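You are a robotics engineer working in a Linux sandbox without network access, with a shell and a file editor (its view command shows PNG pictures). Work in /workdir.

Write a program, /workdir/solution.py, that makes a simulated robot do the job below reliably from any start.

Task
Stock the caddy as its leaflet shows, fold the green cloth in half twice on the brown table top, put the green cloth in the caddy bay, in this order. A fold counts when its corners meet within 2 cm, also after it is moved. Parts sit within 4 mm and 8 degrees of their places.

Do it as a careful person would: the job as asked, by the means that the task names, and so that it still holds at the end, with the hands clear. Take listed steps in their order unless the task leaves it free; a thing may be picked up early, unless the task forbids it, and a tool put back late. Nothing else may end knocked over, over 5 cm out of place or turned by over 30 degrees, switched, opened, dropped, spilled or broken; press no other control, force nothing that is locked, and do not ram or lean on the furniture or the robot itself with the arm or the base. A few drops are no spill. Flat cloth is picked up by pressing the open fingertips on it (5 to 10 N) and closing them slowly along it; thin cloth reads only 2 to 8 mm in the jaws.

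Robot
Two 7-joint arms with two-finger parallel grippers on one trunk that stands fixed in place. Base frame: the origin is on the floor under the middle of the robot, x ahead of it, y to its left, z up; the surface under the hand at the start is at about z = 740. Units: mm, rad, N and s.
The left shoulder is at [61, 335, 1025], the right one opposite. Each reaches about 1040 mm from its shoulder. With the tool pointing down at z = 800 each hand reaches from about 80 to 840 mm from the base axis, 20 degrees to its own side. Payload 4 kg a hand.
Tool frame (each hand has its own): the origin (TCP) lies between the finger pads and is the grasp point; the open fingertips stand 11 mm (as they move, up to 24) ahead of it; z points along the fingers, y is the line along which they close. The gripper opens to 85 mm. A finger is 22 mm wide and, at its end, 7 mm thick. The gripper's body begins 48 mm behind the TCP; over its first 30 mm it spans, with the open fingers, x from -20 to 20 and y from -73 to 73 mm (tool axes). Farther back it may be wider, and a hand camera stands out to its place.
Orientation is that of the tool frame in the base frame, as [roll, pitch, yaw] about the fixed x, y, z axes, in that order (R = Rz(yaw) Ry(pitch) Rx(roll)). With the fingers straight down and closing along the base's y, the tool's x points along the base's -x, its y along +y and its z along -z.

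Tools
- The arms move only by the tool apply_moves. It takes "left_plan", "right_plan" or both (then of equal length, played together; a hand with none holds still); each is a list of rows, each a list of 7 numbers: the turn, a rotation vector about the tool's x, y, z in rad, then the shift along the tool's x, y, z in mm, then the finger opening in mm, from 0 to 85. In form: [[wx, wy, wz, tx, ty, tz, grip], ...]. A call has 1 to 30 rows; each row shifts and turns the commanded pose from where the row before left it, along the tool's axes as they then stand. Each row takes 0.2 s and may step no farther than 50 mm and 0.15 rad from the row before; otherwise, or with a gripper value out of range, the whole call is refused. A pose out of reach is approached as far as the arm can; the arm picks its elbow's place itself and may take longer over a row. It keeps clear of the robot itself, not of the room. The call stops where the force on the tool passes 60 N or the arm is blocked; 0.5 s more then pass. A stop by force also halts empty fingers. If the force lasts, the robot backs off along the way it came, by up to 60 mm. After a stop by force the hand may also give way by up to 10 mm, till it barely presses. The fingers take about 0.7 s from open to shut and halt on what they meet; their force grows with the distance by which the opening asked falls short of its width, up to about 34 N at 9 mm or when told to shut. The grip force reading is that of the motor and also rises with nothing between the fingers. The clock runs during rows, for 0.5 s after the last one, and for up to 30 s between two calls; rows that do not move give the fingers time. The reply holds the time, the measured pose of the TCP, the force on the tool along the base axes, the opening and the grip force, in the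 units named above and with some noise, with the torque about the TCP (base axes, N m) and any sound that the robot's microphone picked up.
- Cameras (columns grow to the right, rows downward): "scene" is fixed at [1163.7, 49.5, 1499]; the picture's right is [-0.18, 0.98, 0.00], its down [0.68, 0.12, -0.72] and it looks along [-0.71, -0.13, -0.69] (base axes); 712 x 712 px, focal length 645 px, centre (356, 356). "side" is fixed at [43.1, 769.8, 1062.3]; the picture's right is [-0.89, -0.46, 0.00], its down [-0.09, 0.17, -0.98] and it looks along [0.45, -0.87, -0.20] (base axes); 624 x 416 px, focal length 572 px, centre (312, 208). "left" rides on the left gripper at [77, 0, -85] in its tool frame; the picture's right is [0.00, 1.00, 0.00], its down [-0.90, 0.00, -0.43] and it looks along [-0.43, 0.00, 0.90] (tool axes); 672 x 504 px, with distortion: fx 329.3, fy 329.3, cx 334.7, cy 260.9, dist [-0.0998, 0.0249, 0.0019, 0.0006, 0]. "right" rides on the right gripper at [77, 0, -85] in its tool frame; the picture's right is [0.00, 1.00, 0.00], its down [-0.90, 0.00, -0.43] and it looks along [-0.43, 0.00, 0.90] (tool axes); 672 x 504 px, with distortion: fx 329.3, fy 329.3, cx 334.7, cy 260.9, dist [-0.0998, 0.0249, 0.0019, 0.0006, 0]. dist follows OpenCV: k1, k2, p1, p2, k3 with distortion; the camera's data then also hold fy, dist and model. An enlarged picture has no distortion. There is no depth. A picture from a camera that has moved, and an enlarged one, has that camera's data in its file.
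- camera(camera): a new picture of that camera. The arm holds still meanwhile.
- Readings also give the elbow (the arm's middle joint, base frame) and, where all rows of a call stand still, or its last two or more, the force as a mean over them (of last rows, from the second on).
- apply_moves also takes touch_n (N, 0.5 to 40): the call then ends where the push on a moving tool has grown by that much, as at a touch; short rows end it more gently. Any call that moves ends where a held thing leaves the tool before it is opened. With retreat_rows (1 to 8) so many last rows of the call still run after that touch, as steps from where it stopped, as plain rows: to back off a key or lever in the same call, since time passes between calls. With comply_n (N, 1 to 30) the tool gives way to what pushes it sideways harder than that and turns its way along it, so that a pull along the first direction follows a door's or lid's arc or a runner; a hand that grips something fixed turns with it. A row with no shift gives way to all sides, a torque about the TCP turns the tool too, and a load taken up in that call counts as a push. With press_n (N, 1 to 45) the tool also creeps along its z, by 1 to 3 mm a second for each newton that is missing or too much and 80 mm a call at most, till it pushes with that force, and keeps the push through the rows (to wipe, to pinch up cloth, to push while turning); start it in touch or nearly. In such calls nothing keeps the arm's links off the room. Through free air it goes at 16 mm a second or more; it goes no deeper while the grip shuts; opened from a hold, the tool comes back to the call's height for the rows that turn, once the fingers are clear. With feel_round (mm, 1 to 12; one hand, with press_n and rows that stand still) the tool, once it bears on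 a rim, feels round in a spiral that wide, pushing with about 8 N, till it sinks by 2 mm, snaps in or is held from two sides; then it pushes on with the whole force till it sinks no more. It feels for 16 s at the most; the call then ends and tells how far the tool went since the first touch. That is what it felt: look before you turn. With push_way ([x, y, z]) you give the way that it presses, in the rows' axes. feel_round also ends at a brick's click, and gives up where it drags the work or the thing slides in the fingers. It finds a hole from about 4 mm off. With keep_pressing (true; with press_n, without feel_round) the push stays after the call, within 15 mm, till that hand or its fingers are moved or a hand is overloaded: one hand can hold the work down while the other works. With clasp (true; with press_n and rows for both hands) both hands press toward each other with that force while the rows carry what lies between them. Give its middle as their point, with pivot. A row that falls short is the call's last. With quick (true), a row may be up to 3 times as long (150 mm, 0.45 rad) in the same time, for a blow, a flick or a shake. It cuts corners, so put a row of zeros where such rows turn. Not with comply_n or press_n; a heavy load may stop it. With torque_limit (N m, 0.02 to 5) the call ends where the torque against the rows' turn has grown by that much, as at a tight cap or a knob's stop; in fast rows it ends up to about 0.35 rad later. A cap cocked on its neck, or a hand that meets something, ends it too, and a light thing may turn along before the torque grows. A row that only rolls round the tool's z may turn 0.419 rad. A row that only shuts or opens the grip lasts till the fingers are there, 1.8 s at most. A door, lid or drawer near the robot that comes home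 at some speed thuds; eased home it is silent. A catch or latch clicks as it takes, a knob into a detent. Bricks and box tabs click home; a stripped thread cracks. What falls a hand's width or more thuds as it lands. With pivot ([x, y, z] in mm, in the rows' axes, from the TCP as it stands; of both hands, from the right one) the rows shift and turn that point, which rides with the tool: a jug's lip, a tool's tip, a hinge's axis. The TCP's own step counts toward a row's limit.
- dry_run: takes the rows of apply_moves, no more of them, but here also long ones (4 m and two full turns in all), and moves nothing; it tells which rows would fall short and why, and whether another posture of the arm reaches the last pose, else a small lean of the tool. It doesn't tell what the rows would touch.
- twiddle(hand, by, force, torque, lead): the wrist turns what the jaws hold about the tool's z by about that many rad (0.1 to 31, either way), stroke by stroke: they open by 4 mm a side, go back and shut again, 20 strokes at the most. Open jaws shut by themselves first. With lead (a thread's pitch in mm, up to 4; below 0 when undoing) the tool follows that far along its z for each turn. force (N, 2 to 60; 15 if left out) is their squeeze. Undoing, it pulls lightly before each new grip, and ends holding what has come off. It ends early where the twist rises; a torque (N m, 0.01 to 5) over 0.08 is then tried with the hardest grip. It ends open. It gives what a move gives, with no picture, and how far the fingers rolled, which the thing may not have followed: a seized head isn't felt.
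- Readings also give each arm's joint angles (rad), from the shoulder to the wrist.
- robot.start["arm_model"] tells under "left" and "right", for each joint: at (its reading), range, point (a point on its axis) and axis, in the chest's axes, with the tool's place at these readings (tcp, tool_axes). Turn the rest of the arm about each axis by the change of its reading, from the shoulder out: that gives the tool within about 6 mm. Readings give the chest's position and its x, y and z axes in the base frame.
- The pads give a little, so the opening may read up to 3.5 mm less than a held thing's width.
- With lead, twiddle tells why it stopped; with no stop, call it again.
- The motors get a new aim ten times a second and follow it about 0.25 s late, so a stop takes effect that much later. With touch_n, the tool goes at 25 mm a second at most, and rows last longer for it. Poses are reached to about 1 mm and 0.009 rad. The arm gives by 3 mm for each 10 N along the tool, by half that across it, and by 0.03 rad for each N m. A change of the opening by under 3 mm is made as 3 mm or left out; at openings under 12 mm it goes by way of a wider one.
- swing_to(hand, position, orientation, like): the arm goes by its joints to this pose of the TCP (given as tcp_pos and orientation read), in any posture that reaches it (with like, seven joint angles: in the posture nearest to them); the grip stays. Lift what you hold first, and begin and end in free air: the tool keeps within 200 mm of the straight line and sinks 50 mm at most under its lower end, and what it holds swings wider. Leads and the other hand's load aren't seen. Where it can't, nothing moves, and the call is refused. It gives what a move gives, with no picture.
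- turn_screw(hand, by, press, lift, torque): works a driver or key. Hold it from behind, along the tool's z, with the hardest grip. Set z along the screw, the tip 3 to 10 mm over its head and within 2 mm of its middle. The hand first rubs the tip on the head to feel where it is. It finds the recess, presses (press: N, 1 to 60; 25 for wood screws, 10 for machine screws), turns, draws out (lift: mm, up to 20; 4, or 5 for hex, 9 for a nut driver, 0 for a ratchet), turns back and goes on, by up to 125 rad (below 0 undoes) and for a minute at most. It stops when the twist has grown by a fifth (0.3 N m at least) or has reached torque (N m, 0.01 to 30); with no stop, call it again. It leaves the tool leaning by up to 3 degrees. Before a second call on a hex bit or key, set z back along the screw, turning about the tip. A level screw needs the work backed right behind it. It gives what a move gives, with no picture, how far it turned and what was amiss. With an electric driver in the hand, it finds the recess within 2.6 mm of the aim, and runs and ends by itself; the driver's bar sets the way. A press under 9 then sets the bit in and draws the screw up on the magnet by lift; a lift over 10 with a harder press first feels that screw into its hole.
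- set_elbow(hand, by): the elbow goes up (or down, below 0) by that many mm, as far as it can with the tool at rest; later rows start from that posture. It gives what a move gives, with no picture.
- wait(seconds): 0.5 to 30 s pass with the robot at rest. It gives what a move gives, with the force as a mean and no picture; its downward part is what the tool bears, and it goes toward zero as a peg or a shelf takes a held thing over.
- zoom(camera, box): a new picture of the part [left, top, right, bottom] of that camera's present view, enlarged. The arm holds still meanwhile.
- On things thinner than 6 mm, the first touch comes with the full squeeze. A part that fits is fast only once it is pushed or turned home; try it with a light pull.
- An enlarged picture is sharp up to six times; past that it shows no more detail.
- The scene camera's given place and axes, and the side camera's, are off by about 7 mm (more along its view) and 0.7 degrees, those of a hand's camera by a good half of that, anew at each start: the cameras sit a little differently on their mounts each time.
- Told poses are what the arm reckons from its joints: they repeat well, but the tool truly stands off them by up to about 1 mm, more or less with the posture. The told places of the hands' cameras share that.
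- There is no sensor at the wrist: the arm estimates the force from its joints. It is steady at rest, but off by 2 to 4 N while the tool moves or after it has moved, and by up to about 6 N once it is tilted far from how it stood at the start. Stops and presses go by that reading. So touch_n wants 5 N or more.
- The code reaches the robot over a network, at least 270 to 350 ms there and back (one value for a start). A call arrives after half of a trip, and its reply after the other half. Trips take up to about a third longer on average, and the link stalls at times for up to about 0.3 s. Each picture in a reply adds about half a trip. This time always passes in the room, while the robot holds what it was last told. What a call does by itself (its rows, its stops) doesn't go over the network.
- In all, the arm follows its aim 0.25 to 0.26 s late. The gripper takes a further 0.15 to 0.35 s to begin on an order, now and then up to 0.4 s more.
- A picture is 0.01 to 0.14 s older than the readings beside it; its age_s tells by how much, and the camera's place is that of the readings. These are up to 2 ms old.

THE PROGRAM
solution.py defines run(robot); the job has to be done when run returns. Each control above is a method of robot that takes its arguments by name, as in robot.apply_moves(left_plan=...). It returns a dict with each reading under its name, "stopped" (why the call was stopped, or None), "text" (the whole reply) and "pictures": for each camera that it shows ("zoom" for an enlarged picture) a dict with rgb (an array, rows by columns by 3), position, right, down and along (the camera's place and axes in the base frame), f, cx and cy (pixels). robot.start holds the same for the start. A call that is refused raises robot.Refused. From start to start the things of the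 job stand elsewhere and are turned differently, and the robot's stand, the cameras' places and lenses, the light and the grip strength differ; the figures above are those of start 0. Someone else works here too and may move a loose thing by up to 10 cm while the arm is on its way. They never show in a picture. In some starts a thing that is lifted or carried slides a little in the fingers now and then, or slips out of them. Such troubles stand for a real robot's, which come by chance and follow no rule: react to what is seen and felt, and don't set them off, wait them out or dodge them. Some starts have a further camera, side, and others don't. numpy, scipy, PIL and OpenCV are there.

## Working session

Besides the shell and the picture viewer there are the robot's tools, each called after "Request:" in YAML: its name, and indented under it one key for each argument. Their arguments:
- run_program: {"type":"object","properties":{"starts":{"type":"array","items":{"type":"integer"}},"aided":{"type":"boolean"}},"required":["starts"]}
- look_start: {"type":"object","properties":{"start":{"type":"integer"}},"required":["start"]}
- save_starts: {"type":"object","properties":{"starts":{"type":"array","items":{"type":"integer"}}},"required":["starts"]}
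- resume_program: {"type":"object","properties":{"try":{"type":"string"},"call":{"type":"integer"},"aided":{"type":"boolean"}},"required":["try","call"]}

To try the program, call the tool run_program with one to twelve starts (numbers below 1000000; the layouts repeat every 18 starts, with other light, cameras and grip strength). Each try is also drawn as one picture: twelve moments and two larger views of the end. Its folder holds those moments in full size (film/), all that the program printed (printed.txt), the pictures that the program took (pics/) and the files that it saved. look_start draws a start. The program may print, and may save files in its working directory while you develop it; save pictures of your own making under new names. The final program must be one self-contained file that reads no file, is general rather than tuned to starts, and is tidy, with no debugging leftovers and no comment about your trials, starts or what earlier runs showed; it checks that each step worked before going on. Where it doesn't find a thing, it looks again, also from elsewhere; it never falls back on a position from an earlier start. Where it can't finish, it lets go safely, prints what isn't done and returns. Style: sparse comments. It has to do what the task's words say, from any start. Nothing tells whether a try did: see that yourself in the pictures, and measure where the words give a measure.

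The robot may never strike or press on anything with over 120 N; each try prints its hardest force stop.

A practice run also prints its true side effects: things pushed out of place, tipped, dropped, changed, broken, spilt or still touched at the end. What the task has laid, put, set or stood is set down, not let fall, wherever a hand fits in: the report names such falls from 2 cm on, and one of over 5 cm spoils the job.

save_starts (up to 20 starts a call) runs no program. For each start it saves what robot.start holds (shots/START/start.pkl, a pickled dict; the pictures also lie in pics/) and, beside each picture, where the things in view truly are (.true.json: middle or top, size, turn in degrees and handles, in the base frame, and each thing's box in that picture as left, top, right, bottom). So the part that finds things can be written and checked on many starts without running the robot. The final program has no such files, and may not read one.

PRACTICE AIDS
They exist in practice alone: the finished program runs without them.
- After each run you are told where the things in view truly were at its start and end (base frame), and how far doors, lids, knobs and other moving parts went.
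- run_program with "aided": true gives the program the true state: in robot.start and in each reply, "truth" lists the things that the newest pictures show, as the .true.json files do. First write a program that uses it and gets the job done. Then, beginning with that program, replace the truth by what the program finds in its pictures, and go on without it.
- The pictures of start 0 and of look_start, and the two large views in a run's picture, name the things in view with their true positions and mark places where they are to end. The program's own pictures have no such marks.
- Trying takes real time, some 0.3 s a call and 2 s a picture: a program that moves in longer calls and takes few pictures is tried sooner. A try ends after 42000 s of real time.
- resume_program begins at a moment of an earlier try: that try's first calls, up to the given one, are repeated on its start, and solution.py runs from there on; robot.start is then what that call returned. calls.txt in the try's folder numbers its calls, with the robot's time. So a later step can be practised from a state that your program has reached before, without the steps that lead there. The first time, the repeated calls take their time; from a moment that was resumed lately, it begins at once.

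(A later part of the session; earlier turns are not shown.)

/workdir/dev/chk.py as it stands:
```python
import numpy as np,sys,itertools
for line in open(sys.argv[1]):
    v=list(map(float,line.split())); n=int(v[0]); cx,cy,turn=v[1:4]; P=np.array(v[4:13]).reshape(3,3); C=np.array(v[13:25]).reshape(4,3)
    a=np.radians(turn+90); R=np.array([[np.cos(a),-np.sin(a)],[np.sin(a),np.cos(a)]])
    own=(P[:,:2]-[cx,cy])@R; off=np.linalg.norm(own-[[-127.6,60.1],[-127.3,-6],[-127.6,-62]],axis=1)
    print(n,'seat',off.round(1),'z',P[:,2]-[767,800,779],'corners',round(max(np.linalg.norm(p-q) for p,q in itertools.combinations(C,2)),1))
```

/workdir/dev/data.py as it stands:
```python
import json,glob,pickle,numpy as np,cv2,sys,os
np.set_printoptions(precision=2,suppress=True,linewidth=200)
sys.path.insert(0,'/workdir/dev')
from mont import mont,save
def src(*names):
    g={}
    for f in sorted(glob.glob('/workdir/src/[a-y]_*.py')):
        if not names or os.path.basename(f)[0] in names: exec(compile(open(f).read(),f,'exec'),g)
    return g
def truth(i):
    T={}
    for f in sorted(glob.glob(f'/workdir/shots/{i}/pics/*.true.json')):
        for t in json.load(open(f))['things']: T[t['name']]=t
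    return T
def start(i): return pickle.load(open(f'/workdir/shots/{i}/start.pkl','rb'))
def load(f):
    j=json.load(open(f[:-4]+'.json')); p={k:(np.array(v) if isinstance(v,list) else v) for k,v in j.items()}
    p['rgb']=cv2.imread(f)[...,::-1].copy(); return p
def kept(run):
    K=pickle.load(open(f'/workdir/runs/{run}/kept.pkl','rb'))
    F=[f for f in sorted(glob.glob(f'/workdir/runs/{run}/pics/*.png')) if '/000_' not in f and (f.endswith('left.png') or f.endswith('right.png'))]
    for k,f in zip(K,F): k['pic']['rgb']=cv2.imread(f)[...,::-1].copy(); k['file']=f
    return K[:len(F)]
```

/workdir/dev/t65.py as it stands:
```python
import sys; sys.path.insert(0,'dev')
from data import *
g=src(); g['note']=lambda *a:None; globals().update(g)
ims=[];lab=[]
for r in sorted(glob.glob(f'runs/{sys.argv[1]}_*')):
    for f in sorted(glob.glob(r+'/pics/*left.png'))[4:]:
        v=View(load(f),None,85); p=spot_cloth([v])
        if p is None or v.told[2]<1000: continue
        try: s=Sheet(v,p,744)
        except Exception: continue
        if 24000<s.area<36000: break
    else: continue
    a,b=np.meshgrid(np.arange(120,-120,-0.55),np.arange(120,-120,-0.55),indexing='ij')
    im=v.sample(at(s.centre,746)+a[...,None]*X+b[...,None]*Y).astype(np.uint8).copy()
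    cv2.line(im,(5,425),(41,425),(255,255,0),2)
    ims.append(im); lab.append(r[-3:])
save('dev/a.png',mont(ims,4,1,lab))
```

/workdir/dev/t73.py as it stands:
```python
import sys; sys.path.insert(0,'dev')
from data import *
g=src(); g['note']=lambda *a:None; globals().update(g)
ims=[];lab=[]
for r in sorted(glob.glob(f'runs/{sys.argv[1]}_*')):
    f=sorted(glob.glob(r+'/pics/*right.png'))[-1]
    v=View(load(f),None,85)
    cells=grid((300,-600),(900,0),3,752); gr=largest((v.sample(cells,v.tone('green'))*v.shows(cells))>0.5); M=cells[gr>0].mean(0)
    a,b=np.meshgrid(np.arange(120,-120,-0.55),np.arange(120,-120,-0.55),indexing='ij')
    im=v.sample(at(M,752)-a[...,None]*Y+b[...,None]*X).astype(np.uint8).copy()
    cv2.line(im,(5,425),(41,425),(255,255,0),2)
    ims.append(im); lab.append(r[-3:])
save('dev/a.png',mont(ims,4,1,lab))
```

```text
truly, at the end (base frame, mm): blue caddy middle [550.0, -361.0, 773.0], turned -89.0 degrees; filler tub middle [422.0, -304.0, 767.0], turned -126.0 degrees; roller sleeve middle [422.0, -370.0, 800.0], turned -114.0 degrees; stain bottle middle [425.0, -427.0, 779.0], turned -173.0 degrees; green cloth middle [601.0, -366.0, 757.0], its own corners [[673.0, -285.0, 750.0], [667.0, -294.0, 752.0], [669.0, -285.0, 747.0], [667.0, -287.0, 749.0]], 22% lying open; brown table top top [680.0, 175.0, 740.0], turned -90.0 degrees; caddy bay top [585.0, -360.0, 746.0], turned -89.0 degrees; white mailer front wall middle [404.0, 520.0, 741.0], turned to 0.0 degrees (shut 90.0, open 0.0); white mailer right front ear middle [405.0, 410.0, 741.0], turned to -0.0 degrees (shut 90.0, open 0.0); white mailer middle [490.0, 520.0, 741.0], turned -90.0 degrees; white mailer right outer wall middle [490.0, 402.0, 741.0], turned to -0.0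 degrees (shut 90.0, open 0.0); white mailer left front ear middle [405.0, 630.0, 741.0], turned to -0.0 degrees (shut 90.0, open 0.0); white mailer right wall top middle [490.0, 369.0, 741.0], turned to 0.0 degrees (shut 90.0, open 0.0); white mailer right inner wall middle [490.0, 337.0, 741.0], turned to 0.0 degrees (shut 90.0, open 0.0); white mailer left outer wall middle [490.0, 638.0, 741.0], turned to -0.0 degrees (shut 90.0, open 0.0); white mailer back wall middle [576.0, 520.0, 741.0], turned to -0.0 degrees (shut 90.0, open 0.0)
truly, parts that move: white mailer right inner wall turns from 90 (shut) to 0 (open) degrees: 0 at the start, 0 to 0 on the way, 0 at the end; white mailer front wall turns from 90 (shut) to 0 (open) degrees: 0 at the start, 0 to 0 on the way, 0 at the end; white mailer right front ear turns from 90 (shut) to 0 (open) degrees: -0 at the start, -0 to -0 on the way, -0 at the end; white mailer right outer wall turns from 90 (shut) to 0 (open) degrees: -0 at the start, -0 to -0 on the way, -0 at the end; white mailer left front ear turns from 90 (shut) to 0 (open) degrees: -0 at the start, -0 to -0 on the way, -0 at the end; white mailer right wall top turns from 90 (shut) to 0 (open) degrees: 0 at the start, 0 to 0 on the way, 0 at the end; white mailer left outer wall turns from 90 (shut) to 0 (open) degrees: -0 at the start, -0 to -0 on the way, -0 at the end; white mailer back wall turns from 90 (shut) to 0 (open) degrees: -0 at the start, -0 to -0 on the way, -0 at the end
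VAR 11 1

start 429: the program ran to its end; ended at 342 s after 151 calls; force stops 0; side effects: none; picture: runs/047_start429/film.png
truly, at the start (base frame, mm): blue caddy middle [571.0, -253.0, 773.0], turned 90.0 degrees; filler tub middle [468.0, -81.0, 761.0], turned -104.0 degrees; roller sleeve middle [541.0, -69.0, 778.0], turned 39.0 degrees; stain bottle middle [703.0, -9.0, 774.0], turned -43.0 degrees; green cloth middle [593.0, 180.0, 741.0], its own corners [[430.0, -8.0, 741.0], [734.0, -10.0, 741.0], [745.0, 354.0, 741.0], [442.0, 357.0, 741.0]], 100% lying open; brown table top top [680.0, 275.0, 740.0], turned -90.0 degrees; caddy bay top [536.0, -253.0, 746.0], turned 90.0 degrees; white mailer right inner wall middle [490.0, 437.0, 741.0], turned to 0.0 degrees (shut 90.0, open 0.0); white mailer right wall top middle [490.0, 469.0, 741.0], turned to 0.0 degrees (shut 90.0, open 0.0); white mailer right outer wall middle [490.0, 502.0, 741.0], turned to -0.0 degrees (shut 90.0, open 0.0); white mailer right back ear middle [574.0, 510.0, 741.0], turned to 0.0 degrees (shut 90.0, open 0.0); white mailer right front ear middle [405.0, 510.0, 741.0], turned to -0.0 degrees (shut 90.0, open 0.0)
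truly, at the end (base frame, mm): blue caddy middle [571.0, -253.0, 773.0], turned 90.0 degrees; filler tub middle [698.0, -312.0, 767.0], turned 1.0 degrees; roller sleeve middle [699.0, -247.0, 800.0], turned -97.0 degrees; stain bottle middle [698.0, -192.0, 779.0], turned -134.0 degrees; green cloth middle [546.0, -255.0, 756.0], its own corners [[634.0, -187.0, 747.0], [626.0, -191.0, 751.0], [623.0, -182.0, 747.0], [618.0, -184.0, 749.0]], 23% lying open; caddy bay top [536.0, -253.0, 746.0], turned 90.0 degrees; white mailer right front ear middle [405.0, 510.0, 741.0], turned to -0.0 degrees (shut 90.0, open 0.0); white mailer right wall top middle [490.0, 469.0, 741.0], turned to 0.0 degrees (shut 90.0, open 0.0); white mailer right outer wall middle [490.0, 502.0, 741.0], turned to -0.0 degrees (shut 90.0, open 0.0); white mailer right inner wall middle [490.0, 437.0, 741.0], turned to 0.0 degrees (shut 90.0, open 0.0); white mailer front wall middle [404.0, 620.0, 741.0], turned to 0.0 degrees (shut 90.0, open 0.0); white mailer middle [490.0, 620.0, 741.0], turned -90.0 degrees; white mailer right back ear middle [574.0, 510.0, 741.0], turned to 0.0 degrees (shut 90.0, open 0.0); white mailer back wall middle [576.0, 620.0, 741.0], turned to -0.0 degrees (shut 90.0, open 0.0); white mailer left front ear middle [405.0, 730.0, 741.0], turned to -0.0 degrees (shut 90.0, open 0.0); white mailer left outer wall middle [490.0, 738.0, 741.0], turned to -0.0 degrees (shut 90.0, open 0.0)
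truly, parts that move: white mailer right inner wall turns from 90 (shut) to 0 (open) degrees: 0 at the start, 0 to 0 on the way, 0 at the end; white mailer right wall top turns from 90 (shut) to 0 (open) degrees: 0 at the start, 0 to 0 on the way, 0 at the end; white mailer right outer wall turns from 90 (shut) to 0 (open) degrees: -0 at the start, -0 to -0 on the way, -0 at the end; white mailer right back ear turns from 90 (shut) to 0 (open) degrees: 0 at the start, 0 to 0 on the way, 0 at the end; white mailer right front ear turns from 90 (shut) to 0 (open) degrees: -0 at the start, -0 to -0 on the way, -0 at the end; white mailer front wall turns from 90 (shut) to 0 (open) degrees: 0 at the start, 0 to 0 on the way, 0 at the end; white mailer back wall turns from 90 (shut) to 0 (open) degrees: -0 at the start, -0 to -0 on the way, -0 at the end; white mailer left front ear turns from 90 (shut) to 0 (open) degrees: -0 at the start, -0 to -0 on the way, -0 at the end
VAR 15 2

start 430: the program ran to its end; ended at 300 s after 133 calls; force stops 0; side effects: none; picture: runs/047_start430/film.png
truly, at the start (base frame, mm): blue caddy middle [568.0, -298.0, 773.0], turned -94.0 degrees; filler tub middle [510.0, -130.0, 761.0], turned 78.0 degrees; roller sleeve middle [750.0, -70.0, 778.0], turned -169.0 degrees; stain bottle middle [730.0, -134.0, 773.0], turned -177.0 degrees; green cloth middle [586.0, 166.0, 741.0], its own corners [[452.0, -43.0, 741.0], [754.0, -1.0, 741.0], [712.0, 361.0, 741.0], [411.0, 318.0, 741.0]], 100% lying open; brown table top top [730.0, 225.0, 740.0], turned -90.0 degrees; caddy bay top [603.0, -301.0, 746.0], turned -94.0 degrees
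truly, at the end (base frame, mm): blue caddy middle [568.0, -299.0, 773.0], turned -94.0 degrees; filler tub middle [445.0, -230.0, 767.0], turned 19.0 degrees; roller sleeve middle [441.0, -296.0, 800.0], turned 24.0 degrees; stain bottle middle [436.0, -353.0, 779.0], turned 103.0 degrees; green cloth middle [613.0, -309.0, 754.0], its own corners [[698.0, -230.0, 749.0], [693.0, -240.0, 752.0], [696.0, -236.0, 747.0], [689.0, -236.0, 748.0]], 26% lying open; brown table top top [730.0, 225.0, 740.0], turned -90.0 degrees; caddy bay top [603.0, -301.0, 746.0], turned -94.0 degrees; white mailer right front ear middle [455.0, 460.0, 741.0], turned to -0.0 degrees (shut 90.0, open 0.0); white mailer front wall middle [454.0, 570.0, 741.0], turned to 0.0 degrees (shut 90.0, open 0.0); white mailer right outer wall middle [540.0, 452.0, 741.0], turned to -0.0 degrees (shut 90.0, open 0.0); white mailer right wall top middle [540.0, 419.0, 741.0], turned to 0.0 degrees (shut 90.0, open 0.0); white mailer middle [540.0, 570.0, 741.0], turned -90.0 degrees; white mailer right inner wall middle [540.0, 387.0, 741.0], turned to 0.0 degrees (shut 90.0, open 0.0); white mailer left front ear middle [455.0, 680.0, 741.0], turned to -0.0 degrees (shut 90.0, open 0.0); white mailer right back ear middle [624.0, 460.0, 741.0], turned to 0.0 degrees (shut 90.0, open 0.0); white mailer back wall middle [626.0, 570.0, 741.0], turned to -0.0 degrees (shut 90.0, open 0.0)
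truly, parts that move: white mailer right front ear turns from 90 (shut) to 0 (open) degrees: -0 at the start, -0 to -0 on the way, -0 at the end; white mailer front wall turns from 90 (shut) to 0 (open) degrees: 0 at the start, 0 to 0 on the way, 0 at the end; white mailer right outer wall turns from 90 (shut) to 0 (open) degrees: -0 at the start, -0 to -0 on the way, -0 at the end; white mailer right wall top turns from 90 (shut) to 0 (open) degrees: 0 at the start, 0 to 0 on the way, 0 at the end; white mailer right inner wall turns from 90 (shut) to 0 (open) degrees: 0 at the start, 0 to 0 on the way, 0 at the end; white mailer right back ear turns from 90 (shut) to 0 (open) degrees: 0 at the start, 0 to 0 on the way, 0 at the end; white mailer back wall turns from 90 (shut) to 0 (open) degrees: -0 at the start, -0 to -0 on the way, -0 at the end; white mailer left outer wall turns from 90 (shut) to 0 (open) degrees: -0 at the start, -0 to -0 on the way, -0 at the end
VAR 16 3

start 431: the program ran to its end; ended at 287 s after 131 calls; force stops 0; side effects: none; picture: runs/047_start431/film.png
truly, at the start (base frame, mm): blue caddy middle [545.0, -367.0, 773.0], turned -89.0 degrees; filler tub middle [631.0, -197.0, 761.0], turned 122.0 degrees; roller sleeve middle [479.0, -162.0, 778.0], turned -133.0 degrees; stain bottle middle [405.0, -229.0, 773.0], turned -40.0 degrees; green cloth middle [557.0, 68.0, 741.0], its own corners [[380.0, -107.0, 741.0], [684.0, -132.0, 741.0], [722.0, 231.0, 741.0], [418.0, 255.0, 741.0]], 100% lying open; brown table top top [680.0, 175.0, 740.0], turned -90.0 degrees; caddy bay top [580.0, -367.0, 746.0], turned -89.0 degrees; leaflet middle [858.0, -118.0, 873.0], turned -96.0 degrees
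truly, at the end (base frame, mm): blue caddy middle [545.0, -367.0, 773.0], turned -89.0 degrees; filler tub middle [417.0, -310.0, 767.0], turned 84.0 degrees; roller sleeve middle [418.0, -376.0, 800.0], turned -162.0 degrees; stain bottle middle [418.0, -432.0, 779.0], turned -25.0 degrees; green cloth middle [593.0, -372.0, 756.0], its own corners [[673.0, -295.0, 750.0], [669.0, -304.0, 752.0], [674.0, -297.0, 747.0], [668.0, -298.0, 749.0]], 23% lying open; brown table top top [680.0, 175.0, 740.0], turned -90.0 degrees; caddy bay top [580.0, -367.0, 746.0], turned -89.0 degrees; white mailer front wall middle [404.0, 520.0, 741.0], turned to 0.0 degrees (shut 90.0, open 0.0); white mailer right front ear middle [405.0, 410.0, 741.0], turned to -0.0 degrees (shut 90.0, open 0.0); white mailer middle [490.0, 520.0, 741.0], turned -90.0 degrees; white mailer right outer wall middle [490.0, 402.0, 741.0], turned to -0.0 degrees (shut 90.0, open 0.0); white mailer right wall top middle [490.0, 369.0, 741.0], turned to 0.0 degrees (shut 90.0, open 0.0); white mailer right inner wall middle [490.0, 337.0, 741.0], turned to 0.0 degrees (shut 90.0, open 0.0); white mailer back wall middle [576.0, 520.0, 741.0], turned to -0.0 degrees (shut 90.0, open 0.0); white mailer right back ear middle [575.0, 410.0, 741.0], turned to 0.0 degrees (shut 90.0, open 0.0); white mailer lid middle [660.0, 520.0, 741.0], turned to -0.0 degrees (shut 90.0, open 0.0)
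truly, parts that move: white mailer front wall turns from 90 (shut) to 0 (open) degrees: 0 at the start, 0 to 0 on the way, 0 at the end; white mailer right front ear turns from 90 (shut) to 0 (open) degrees: -0 at the start, -0 to -0 on the way, -0 at the end; white mailer right outer wall turns from 90 (shut) to 0 (open) degrees: -0 at the start, -0 to -0 on the way, -0 at the end; white mailer right wall top turns from 90 (shut) to 0 (open) degrees: 0 at the start, 0 to 0 on the way, 0 at the end; white mailer right inner wall turns from 90 (shut) to 0 (open) degrees: 0 at the start, 0 to 0 on the way, 0 at the end; white mailer back wall turns from 90 (shut) to 0 (open) degrees: -0 at the start, -0 to -0 on the way, -0 at the end; white mailer right back ear turns from 90 (shut) to 0 (open) degrees: 0 at the start, 0 to 0 on the way, 0 at the end; white mailer lid turns from 90 (shut) to 0 (open) degrees: -0 at the start, -0 to -0 on the way, -0 at the end
VAR 17 2

start 432: the program ran to its end; ended at 307 s after 132 calls; force stops 0; side effects: none; picture: runs/047_start432/film.png
truly, at the start (base frame, mm): blue caddy middle [570.0, -308.0, 773.0], turned -90.0 degrees; filler tub middle [717.0, -26.0, 761.0], turned 116.0 degrees; roller sleeve middle [703.0, -115.0, 778.0], turned -26.0 degrees; stain bottle middle [401.0, -156.0, 773.0], turned 150.0 degrees; green cloth middle [547.0, 122.0, 741.0], its own corners [[386.0, -67.0, 741.0], [691.0, -67.0, 741.0], [699.0, 298.0, 741.0], [394.0, 298.0, 741.0]], 100% lying open; brown table top top [680.0, 225.0, 740.0], turned -90.0 degrees; caddy bay top [605.0, -308.0, 746.0], turned -90.0 degrees; white mailer right inner wall middle [490.0, 387.0, 741.0], turned to 0.0 degrees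 (shut 90.0, open 0.0); white mailer right wall top middle [490.0, 419.0, 741.0], turned to 0.0 degrees (shut 90.0, open 0.0); white mailer right outer wall middle [490.0, 452.0, 741.0], turned to -0.0 degrees (shut 90.0, open 0.0); white mailer right back ear middle [574.0, 460.0, 741.0], turned to 0.0 degrees (shut 90.0, open 0.0); white mailer right front ear middle [405.0, 460.0, 741.0], turned to -0.0 degrees (shut 90.0, open 0.0); white mailer right lid wing middle [661.0, 472.0, 741.0], turned to 0.0 degrees (shut 90.0, open 0.0)
truly, at the end (base frame, mm): blue caddy middle [570.0, -308.0, 773.0], turned -90.0 degrees; filler tub middle [443.0, -249.0, 767.0], turned -76.0 degrees; roller sleeve middle [443.0, -315.0, 800.0], turned -104.0 degrees; stain bottle middle [444.0, -372.0, 779.0], turned -152.0 degrees; green cloth middle [619.0, -313.0, 756.0], its own corners [[705.0, -242.0, 750.0], [697.0, -246.0, 752.0], [702.0, -243.0, 747.0], [696.0, -242.0, 749.0]], 23% lying open; brown table top top [680.0, 225.0, 740.0], turned -90.0 degrees; caddy bay top [605.0, -308.0, 746.0], turned -90.0 degrees; white mailer right front ear middle [405.0, 460.0, 741.0], turned to -0.0 degrees (shut 90.0, open 0.0); white mailer front wall middle [404.0, 570.0, 741.0], turned to 0.0 degrees (shut 90.0, open 0.0); white mailer right outer wall middle [490.0, 452.0, 741.0], turned to -0.0 degrees (shut 90.0, open 0.0); white mailer right wall top middle [490.0, 419.0, 741.0], turned to 0.0 degrees (shut 90.0, open 0.0); white mailer middle [490.0, 570.0, 741.0], turned -90.0 degrees; white mailer right inner wall middle [490.0, 387.0, 741.0], turned to 0.0 degrees (shut 90.0, open 0.0); white mailer right back ear middle [574.0, 460.0, 741.0], turned to 0.0 degrees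 (shut 90.0, open 0.0); white mailer left front ear middle [405.0, 680.0, 741.0], turned to -0.0 degrees (shut 90.0, open 0.0); white mailer back wall middle [576.0, 570.0, 741.0], turned to -0.0 degrees (shut 90.0, open 0.0)
truly, parts that move: white mailer right inner wall turns from 90 (shut) to 0 (open) degrees: 0 at the start, 0 to 0 on the way, 0 at the end; white mailer right wall top turns from 90 (shut) to 0 (open) degrees: 0 at the start, 0 to 0 on the way, 0 at the end; white mailer right outer wall turns from 90 (shut) to 0 (open) degrees: -0 at the start, -0 to -0 on the way, -0 at the end; white mailer right back ear turns from 90 (shut) to 0 (open) degrees: 0 at the start, 0 to 0 on the way, 0 at the end; white mailer right front ear turns from 90 (shut) to 0 (open) degrees: -0 at the start, -0 to -0 on the way, -0 at the end; white mailer right lid wing turns from 90 (shut) to 0 (open) degrees: 0 at the start, 0 to 0 on the way, 0 at the end; white mailer front wall turns from 90 (shut) to 0 (open) degrees: 0 at the start, 0 to 0 on the way, 0 at the end; white mailer back wall turns from 90 (shut) to 0 (open) degrees: -0 at the start, -0 to -0 on the way, -0 at the end
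VAR 0 2

start 433: the program ran to its end; ended at 315 s after 143 calls; force stops 0; side effects: none; picture: runs/047_start433/film.png
truly, at the start (base frame, mm): blue caddy middle [617.0, -213.0, 773.0], turned -86.0 degrees; filler tub middle [536.0, -36.0, 761.0], turned -29.0 degrees; roller sleeve middle [692.0, -16.0, 778.0], turned 94.0 degrees; stain bottle middle [608.0, -17.0, 773.0], turned 150.0 degrees; green cloth middle [673.0, 227.0, 742.0], its own corners [[555.0, 15.0, 741.0], [810.0, 69.0, 741.0], [796.0, 418.0, 742.0], [495.0, 375.0, 741.0]], 99% lying open; brown table top top [780.0, 325.0, 740.0], turned -90.0 degrees; caddy bay top [652.0, -211.0, 746.0], turned -86.0 degrees; white mailer right inner wall middle [590.0, 487.0, 741.0], turned to 0.0 degrees (shut 90.0, open 0.0); white mailer right wall top middle [590.0, 519.0, 741.0], turned to 0.0 degrees (shut 90.0, open 0.0); white mailer right front ear middle [505.0, 560.0, 741.0], turned to -0.0 degrees (shut 90.0, open 0.0); white mailer right outer wall middle [590.0, 552.0, 741.0], turned to -0.0 degrees (shut 90.0, open 0.0)
truly, at the end (base frame, mm): blue caddy middle [617.0, -213.0, 773.0], turned -86.0 degrees; filler tub middle [486.0, -163.0, 767.0], turned -77.0 degrees; roller sleeve middle [490.0, -229.0, 800.0], turned 69.0 degrees; stain bottle middle [494.0, -285.0, 779.0], turned -146.0 degrees; green cloth middle [657.0, -218.0, 755.0], its own corners [[736.0, -138.0, 750.0], [733.0, -149.0, 756.0], [738.0, -135.0, 747.0], [734.0, -136.0, 749.0]], 25% lying open; brown table top top [780.0, 325.0, 740.0], turned -90.0 degrees; caddy bay top [652.0, -211.0, 746.0], turned -86.0 degrees; white mailer right front ear middle [505.0, 560.0,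 741.0], turned to -0.0 degrees (shut 90.0, open 0.0); white mailer right inner wall middle [590.0, 487.0, 741.0], turned to 0.0 degrees (shut 90.0, open 0.0); white mailer right wall top middle [590.0, 519.0, 741.0], turned to 0.0 degrees (shut 90.0, open 0.0); white mailer right outer wall middle [590.0, 552.0, 741.0], turned to -0.0 degrees (shut 90.0, open 0.0); white mailer front wall middle [504.0, 670.0, 741.0], turned to 0.0 degrees (shut 90.0, open 0.0); white mailer middle [590.0, 670.0, 741.0], turned -90.0 degrees; white mailer right back ear middle [674.0, 560.0, 741.0], turned to 0.0 degrees (shut 90.0, open 0.0); white mailer back wall middle [676.0, 670.0, 741.0], turned to -0.0 degrees (shut 90.0, open 0.0)
truly, parts that move: white mailer right inner wall turns from 90 (shut) to 0 (open) degrees: 0 at the start, 0 to 0 on the way, 0 at the end; white mailer right wall top turns from 90 (shut) to 0 (open) degrees: 0 at the start, 0 to 0 on the way, 0 at the end; white mailer right front ear turns from 90 (shut) to 0 (open) degrees: -0 at the start, -0 to -0 on the way, -0 at the end; white mailer right outer wall turns from 90 (shut) to 0 (open) degrees: -0 at the start, -0 to -0 on the way, -0 at the end; white mailer front wall turns from 90 (shut) to 0 (open) degrees: 0 at the start, 0 to 0 on the way, 0 at the end; white mailer right back ear turns from 90 (shut) to 0 (open) degrees: 0 at the start, 0 to 0 on the way, 0 at the end; white mailer back wall turns from 90 (shut) to 0 (open) degrees: -0 at the start, -0 to -0 on the way, -0 at the end; white mailer right lid wing turns from 90 (shut) to 0 (open) degrees: 0 at the start, 0 to 0 on the way, 0 at the end
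VAR 1 2

start 434: the program ran to its end; ended at 337 s after 143 calls; force stops 0; side effects: none; picture: runs/047_start434/film.png
truly, at the start (base frame, mm): blue caddy middle [559.0, -338.0, 773.0], turned 87.0 degrees; filler tub middle [486.0, -115.0, 761.0], turned -24.0 degrees; roller sleeve middle [725.0, -142.0, 778.0], turned 81.0 degrees; stain bottle middle [561.0, -146.0, 773.0], turned -150.0 degrees; green cloth middle [531.0, 128.0, 741.0], its own corners [[332.0, -22.0, 741.0], [630.0, -87.0, 741.0], [716.0, 267.0, 741.0], [418.0, 332.0, 741.0]], 100% lying open; brown table top top [680.0, 225.0, 740.0], turned -90.0 degrees; caddy bay top [524.0, -336.0, 746.0], turned 87.0 degrees; leaflet middle [874.0, -209.0, 873.0], turned -86.0 degrees; white mailer right inner wall middle [490.0, 387.0, 741.0], turned to 0.0 degrees (shut 90.0, open 0.0)
truly, at the end (base frame, mm): blue caddy middle [559.0, -338.0, 773.0], turned 87.0 degrees; filler tub middle [683.0, -405.0, 767.0], turned 93.0 degrees; roller sleeve middle [687.0, -339.0, 800.0], turned 149.0 degrees; stain bottle middle [690.0, -284.0, 779.0], turned 99.0 degrees; green cloth middle [529.0, -344.0, 755.0], its own corners [[615.0, -269.0, 749.0], [608.0, -275.0, 752.0], [609.0, -271.0, 747.0], [603.0, -270.0, 749.0]], 23% lying open; brown table top top [680.0, 225.0, 740.0], turned -90.0 degrees; caddy bay top [524.0, -336.0, 746.0], turned 87.0 degrees; white mailer right front ear middle [405.0, 460.0, 741.0], turned to -0.0 degrees (shut 90.0, open 0.0); white mailer front wall middle [404.0, 570.0, 741.0], turned to 0.0 degrees (shut 90.0, open 0.0); white mailer right outer wall middle [490.0, 452.0, 741.0], turned to -0.0 degrees (shut 90.0, open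 0.0); white mailer right wall top middle [490.0, 419.0, 741.0], turned to 0.0 degrees (shut 90.0, open 0.0); white mailer middle [490.0, 570.0, 741.0], turned -90.0 degrees; white mailer right inner wall middle [490.0, 387.0, 741.0], turned to 0.0 degrees (shut 90.0, open 0.0); white mailer right back ear middle [575.0, 460.0, 741.0], turned to 0.0 degrees (shut 90.0, open 0.0); white mailer left front ear middle [405.0, 680.0, 741.0], turned to -0.0 degrees (shut 90.0, open 0.0); white mailer back wall middle [576.0, 570.0, 741.0], turned to -0.0 degrees (shut 90.0, open 0.0)
truly, parts that move: white mailer right inner wall turns from 90 (shut) to 0 (open) degrees: 0 at the start, 0 to 0 on the way, 0 at the end; white mailer right front ear turns from 90 (shut) to 0 (open) degrees: -0 at the start, -0 to -0 on the way, -0 at the end; white mailer front wall turns from 90 (shut) to 0 (open) degrees: 0 at the start, 0 to 0 on the way, 0 at the end; white mailer right outer wall turns from 90 (shut) to 0 (open) degrees: -0 at the start, -0 to -0 on the way, -0 at the end; white mailer right wall top turns from 90 (shut) to 0 (open) degrees: 0 at the start, 0 to 0 on the way, 0 at the end; white mailer right back ear turns from 90 (shut) to 0 (open) degrees: 0 at the start, 0 to 0 on the way, 0 at the end; white mailer left front ear turns from 90 (shut) to 0 (open) degrees: -0 at the start, -0 to -0 on the way, -0 at the end; white mailer back wall turns from 90 (shut) to 0 (open) degrees: -0 at the start, -0 to -0 on the way, -0 at the end
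VAR 2 1

start 435: the program ran to its end; ended at 299 s after 131 calls; force stops 0; side effects: none; picture: runs/047_start435/film.png
truly, at the start (base frame, mm): blue caddy middle [586.0, -272.0, 773.0], turned 98.0 degrees; filler tub middle [480.0, -79.0, 761.0], turned -69.0 degrees; roller sleeve middle [788.0, -63.0, 778.0], turned -115.0 degrees; stain bottle middle [580.0, -102.0, 773.0], turned 115.0 degrees; green cloth middle [553.0, 152.0, 741.0], its own corners [[400.0, -44.0, 741.0], [705.0, -30.0, 741.0], [697.0, 334.0, 741.0], [393.0, 321.0, 741.0]], 100% lying open; brown table top top [730.0, 275.0, 740.0], turned -90.0 degrees; caddy bay top [551.0, -276.0, 746.0], turned 98.0 degrees; white mailer right inner wall middle [540.0, 437.0, 741.0], turned to 0.0 degrees (shut 90.0, open 0.0); white mailer right wall top middle [540.0, 469.0, 741.0], turned to 0.0 degrees (shut 90.0, open 0.0)
truly, at the end (base frame, mm): blue caddy middle [586.0, -272.0, 773.0], turned 98.0 degrees; filler tub middle [720.0, -313.0, 767.0], turned 44.0 degrees; roller sleeve middle [711.0, -248.0, 800.0], turned 167.0 degrees; stain bottle middle [703.0, -193.0, 779.0], turned 2.0 degrees; green cloth middle [557.0, -280.0, 757.0], its own corners [[625.0, -190.0, 749.0], [619.0, -199.0, 752.0], [622.0, -190.0, 747.0], [617.0, -192.0, 749.0]], 24% lying open; brown table top top [730.0, 275.0, 740.0], turned -90.0 degrees; caddy bay top [551.0, -276.0, 746.0], turned 98.0 degrees; white mailer right front ear middle [455.0, 510.0, 741.0], turned to -0.0 degrees (shut 90.0, open 0.0); white mailer front wall middle [454.0, 620.0, 741.0], turned to 0.0 degrees (shut 90.0, open 0.0); white mailer right wall top middle [540.0, 469.0, 741.0], turned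 to 0.0 degrees (shut 90.0, open 0.0); white mailer right outer wall middle [540.0, 502.0, 741.0], turned to -0.0 degrees (shut 90.0, open 0.0); white mailer right inner wall middle [540.0, 437.0, 741.0], turned to 0.0 degrees (shut 90.0, open 0.0); white mailer middle [540.0, 620.0, 741.0], turned -90.0 degrees; white mailer right back ear middle [624.0, 510.0, 741.0], turned to 0.0 degrees (shut 90.0, open 0.0); white mailer left front ear middle [455.0, 730.0, 741.0], turned to -0.0 degrees (shut 90.0, open 0.0); white mailer back wall middle [626.0, 620.0, 741.0], turned to -0.0 degrees (shut 90.0, open 0.0)
truly, parts that move: white mailer right inner wall turns from 90 (shut) to 0 (open) degrees: 0 at the start, 0 to 0 on the way, 0 at the end; white mailer right wall top turns from 90 (shut) to 0 (open) degrees: 0 at the start, 0 to 0 on the way, 0 at the end; white mailer right front ear turns from 90 (shut) to 0 (open) degrees: -0 at the start, -0 to -0 on the way, -0 at the end; white mailer front wall turns from 90 (shut) to 0 (open) degrees: 0 at the start, 0 to 0 on the way, 0 at the end; white mailer right outer wall turns from 90 (shut) to 0 (open) degrees: -0 at the start, -0 to -0 on the way, -0 at the end; white mailer right back ear turns from 90 (shut) to 0 (open) degrees: 0 at the start, 0 to 0 on the way, 0 at the end; white mailer left front ear turns from 90 (shut) to 0 (open) degrees: -0 at the start, -0 to -0 on the way, -0 at the end; white mailer back wall turns from 90 (shut) to 0 (open) degrees: -0 at the start, -0 to -0 on the way, -0 at the end
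VAR 3 1

start 437: the program ran to its end; ended at 298 s after 131 calls; force stops 0; side effects: none; picture: runs/047_start437/film.png
truly, at the start (base frame, mm): blue caddy middle [610.0, -221.0, 773.0], turned -94.0 degrees; filler tub middle [632.0, -48.0, 761.0], turned -83.0 degrees; roller sleeve middle [514.0, -35.0, 778.0], turned -174.0 degrees; stain bottle middle [711.0, -20.0, 773.0], turned -94.0 degrees; green cloth middle [573.0, 241.0, 741.0], its own corners [[412.0, 51.0, 741.0], [717.0, 53.0, 741.0], [723.0, 418.0, 741.0], [418.0, 415.0, 741.0]], 100% lying open; brown table top top [730.0, 325.0, 740.0], turned -90.0 degrees; caddy bay top [645.0, -223.0, 746.0], turned -94.0 degrees; white mailer right inner wall middle [540.0, 487.0, 741.0], turned to 0.0 degrees (shut 90.0, open 0.0); white mailer right wall top middle [540.0, 519.0, 741.0], turned to 0.0 degrees (shut 90.0, open 0.0); white mailer right outer wall middle [540.0, 552.0, 741.0], turned to -0.0 degrees (shut 90.0, open 0.0)
truly, at the end (base frame, mm): blue caddy middle [609.0, -221.0, 773.0], turned -94.0 degrees; filler tub middle [486.0, -154.0, 767.0], turned -139.0 degrees; roller sleeve middle [481.0, -220.0, 800.0], turned 169.0 degrees; stain bottle middle [479.0, -276.0, 779.0], turned -38.0 degrees; green cloth middle [648.0, -226.0, 751.0], its own corners [[743.0, -157.0, 749.0], [732.0, -159.0, 752.0], [738.0, -155.0, 747.0], [735.0, -155.0, 749.0]], 28% lying open; brown table top top [730.0, 325.0, 740.0], turned -90.0 degrees; caddy bay top [644.0, -223.0, 746.0], turned -94.0 degrees; white mailer right front ear middle [455.0, 560.0, 741.0], turned to -0.0 degrees (shut 90.0, open 0.0); white mailer right inner wall middle [540.0, 487.0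, 741.0], turned to 0.0 degrees (shut 90.0, open 0.0); white mailer right wall top middle [540.0, 519.0, 741.0], turned to 0.0 degrees (shut 90.0, open 0.0); white mailer right outer wall middle [540.0, 552.0, 741.0], turned to -0.0 degrees (shut 90.0, open 0.0); white mailer front wall middle [454.0, 670.0, 741.0], turned to 0.0 degrees (shut 90.0, open 0.0); white mailer middle [540.0, 670.0, 741.0], turned -90.0 degrees; white mailer right back ear middle [625.0, 560.0, 741.0], turned to 0.0 degrees (shut 90.0, open 0.0); white mailer left front ear middle [455.0, 780.0, 741.0], turned to -0.0 degrees (shut 90.0, open 0.0); white mailer back wall middle [626.0, 670.0, 741.0], turned to -0.0 degrees (shut 90.0, open 0.0)
truly, parts that move: white mailer right inner wall turns from 90 (shut) to 0 (open) degrees: 0 at the start, 0 to 0 on the way, 0 at the end; white mailer right wall top turns from 90 (shut) to 0 (open) degrees: 0 at the start, 0 to 0 on the way, 0 at the end; white mailer right outer wall turns from 90 (shut) to 0 (open) degrees: -0 at the start, -0 to -0 on the way, -0 at the end; white mailer right front ear turns from 90 (shut) to 0 (open) degrees: -0 at the start, -0 to -0 on the way, -0 at the end; white mailer front wall turns from 90 (shut) to 0 (open) degrees: 0 at the start, 0 to 0 on the way, 0 at the end; white mailer right back ear turns from 90 (shut) to 0 (open) degrees: 0 at the start, 0 to 0 on the way, 0 at the end; white mailer left front ear turns from 90 (shut) to 0 (open) degrees: -0 at the start, -0 to -0 on the way, -0 at the end; white mailer back wall turns from 90 (shut) to 0 (open) degrees: -0 at the start, -0 to -0 on the way, -0 at the end
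VAR 5 3
```

```bash
cd /workdir; cp dev/final_046.py solution.py; md5sum solution.py
cat > dev/r047.txt <<'E'
421 539 -224 -89 411 -168 767 411 -233 800 413 -289 779 670 -146 749 661 -151 752 662 -143 747 658 -144 749
423 604 -321 -92 478 -257 767 475 -323 800 474 -379 779 732 -248 749 725 -256 752 727 -251 747 722 -250 748
424 552 -319 -89 423 -262 767 424 -328 800 427 -385 779 672 -246 748 668 -254 751 666 -247 747 663 -249 749
425 550 -361 -89 422 -304 767 422 -370 800 425 -427 779 673 -285 750 667 -294 752 669 -285 747 667 -287 749
429 571 -253 90 698 -312 767 699 -247 800 698 -192 779 634 -187 747 626 -191 751 623 -182 747 618 -184 749
430 568 -299 -94 445 -230 767 441 -296 800 436 -353 779 698 -230 749 693 -240 752 696 -236 747 689 -236 748
431 545 -367 -89 417 -310 767 418 -376 800 418 -432 779 673 -295 750 669 -304 752 674 -297 747 668 -298 749
432 570 -308 -90 443 -249 767 443 -315 800 444 -372 779 705 -242 750 697 -246 752 702 -243 747 696 -242 749
433 617 -213 -86 486 -163 767 490 -229 800 494 -285 779 736 -138 750 733 -149 756 738 -135 747 734 -136 749
434 559 -338 87 683 -405 767 687 -339 800 690 -284 779 615 -269 749 608 -275 752 609 -271 747 603 -270 749
435 586 -272 98 720 -313 767 711 -248 800 703 -193 779 625 -190 749 619 -199 752 622 -190 747 617 -192 749
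437 609 -221 -94 486 -154 767 481 -220 800 479 -276 779 743 -157 749 732 -159 752 738 -155 747 735 -155 749
E
python3 dev/chk.py dev/r047.txt; python3 dev/t73.py 047; cp dev/a.png dev/b.png; python3 dev/t65.py 047
```

```text
f206bdc1e1dbd3d6ab91f5550e13e761  solution.py
421 seat [2.  1.1 0.9] z [0. 0. 0.] corners 12.2
423 seat [0.8 1.6 0.6] z [0. 0. 0.] corners 11.0
424 seat [0.9 1.1 2.3] z [0. 0. 0.] corners 9.5
425 seat [1.1 1.1 2.3] z [0. 0. 0.] corners 11.0
429 seat [1.3 0.7 1.2] z [0. 0. 0.] corners 16.4
430 seat [0.2 0.4 1.1] z [0. 0. 0.] corners 11.6
431 seat [1.1 0.8 0.9] z [0. 0. 0.] corners 10.0
432 seat [1.3 1.  2.6] z [0. 0. 0.] corners 9.2
433 seat [1.2 1.2 1.3] z [0. 0. 0.] corners 17.4
434 seat [0.4 0.7 1.3] z [0. 0. 0.] corners 12.0
435 seat [1.  0.4 0.7] z [0. 0. 0.] corners 11.2
437 seat [1.9 2.  2.6] z [0. 0. 0.] corners 11.6
```

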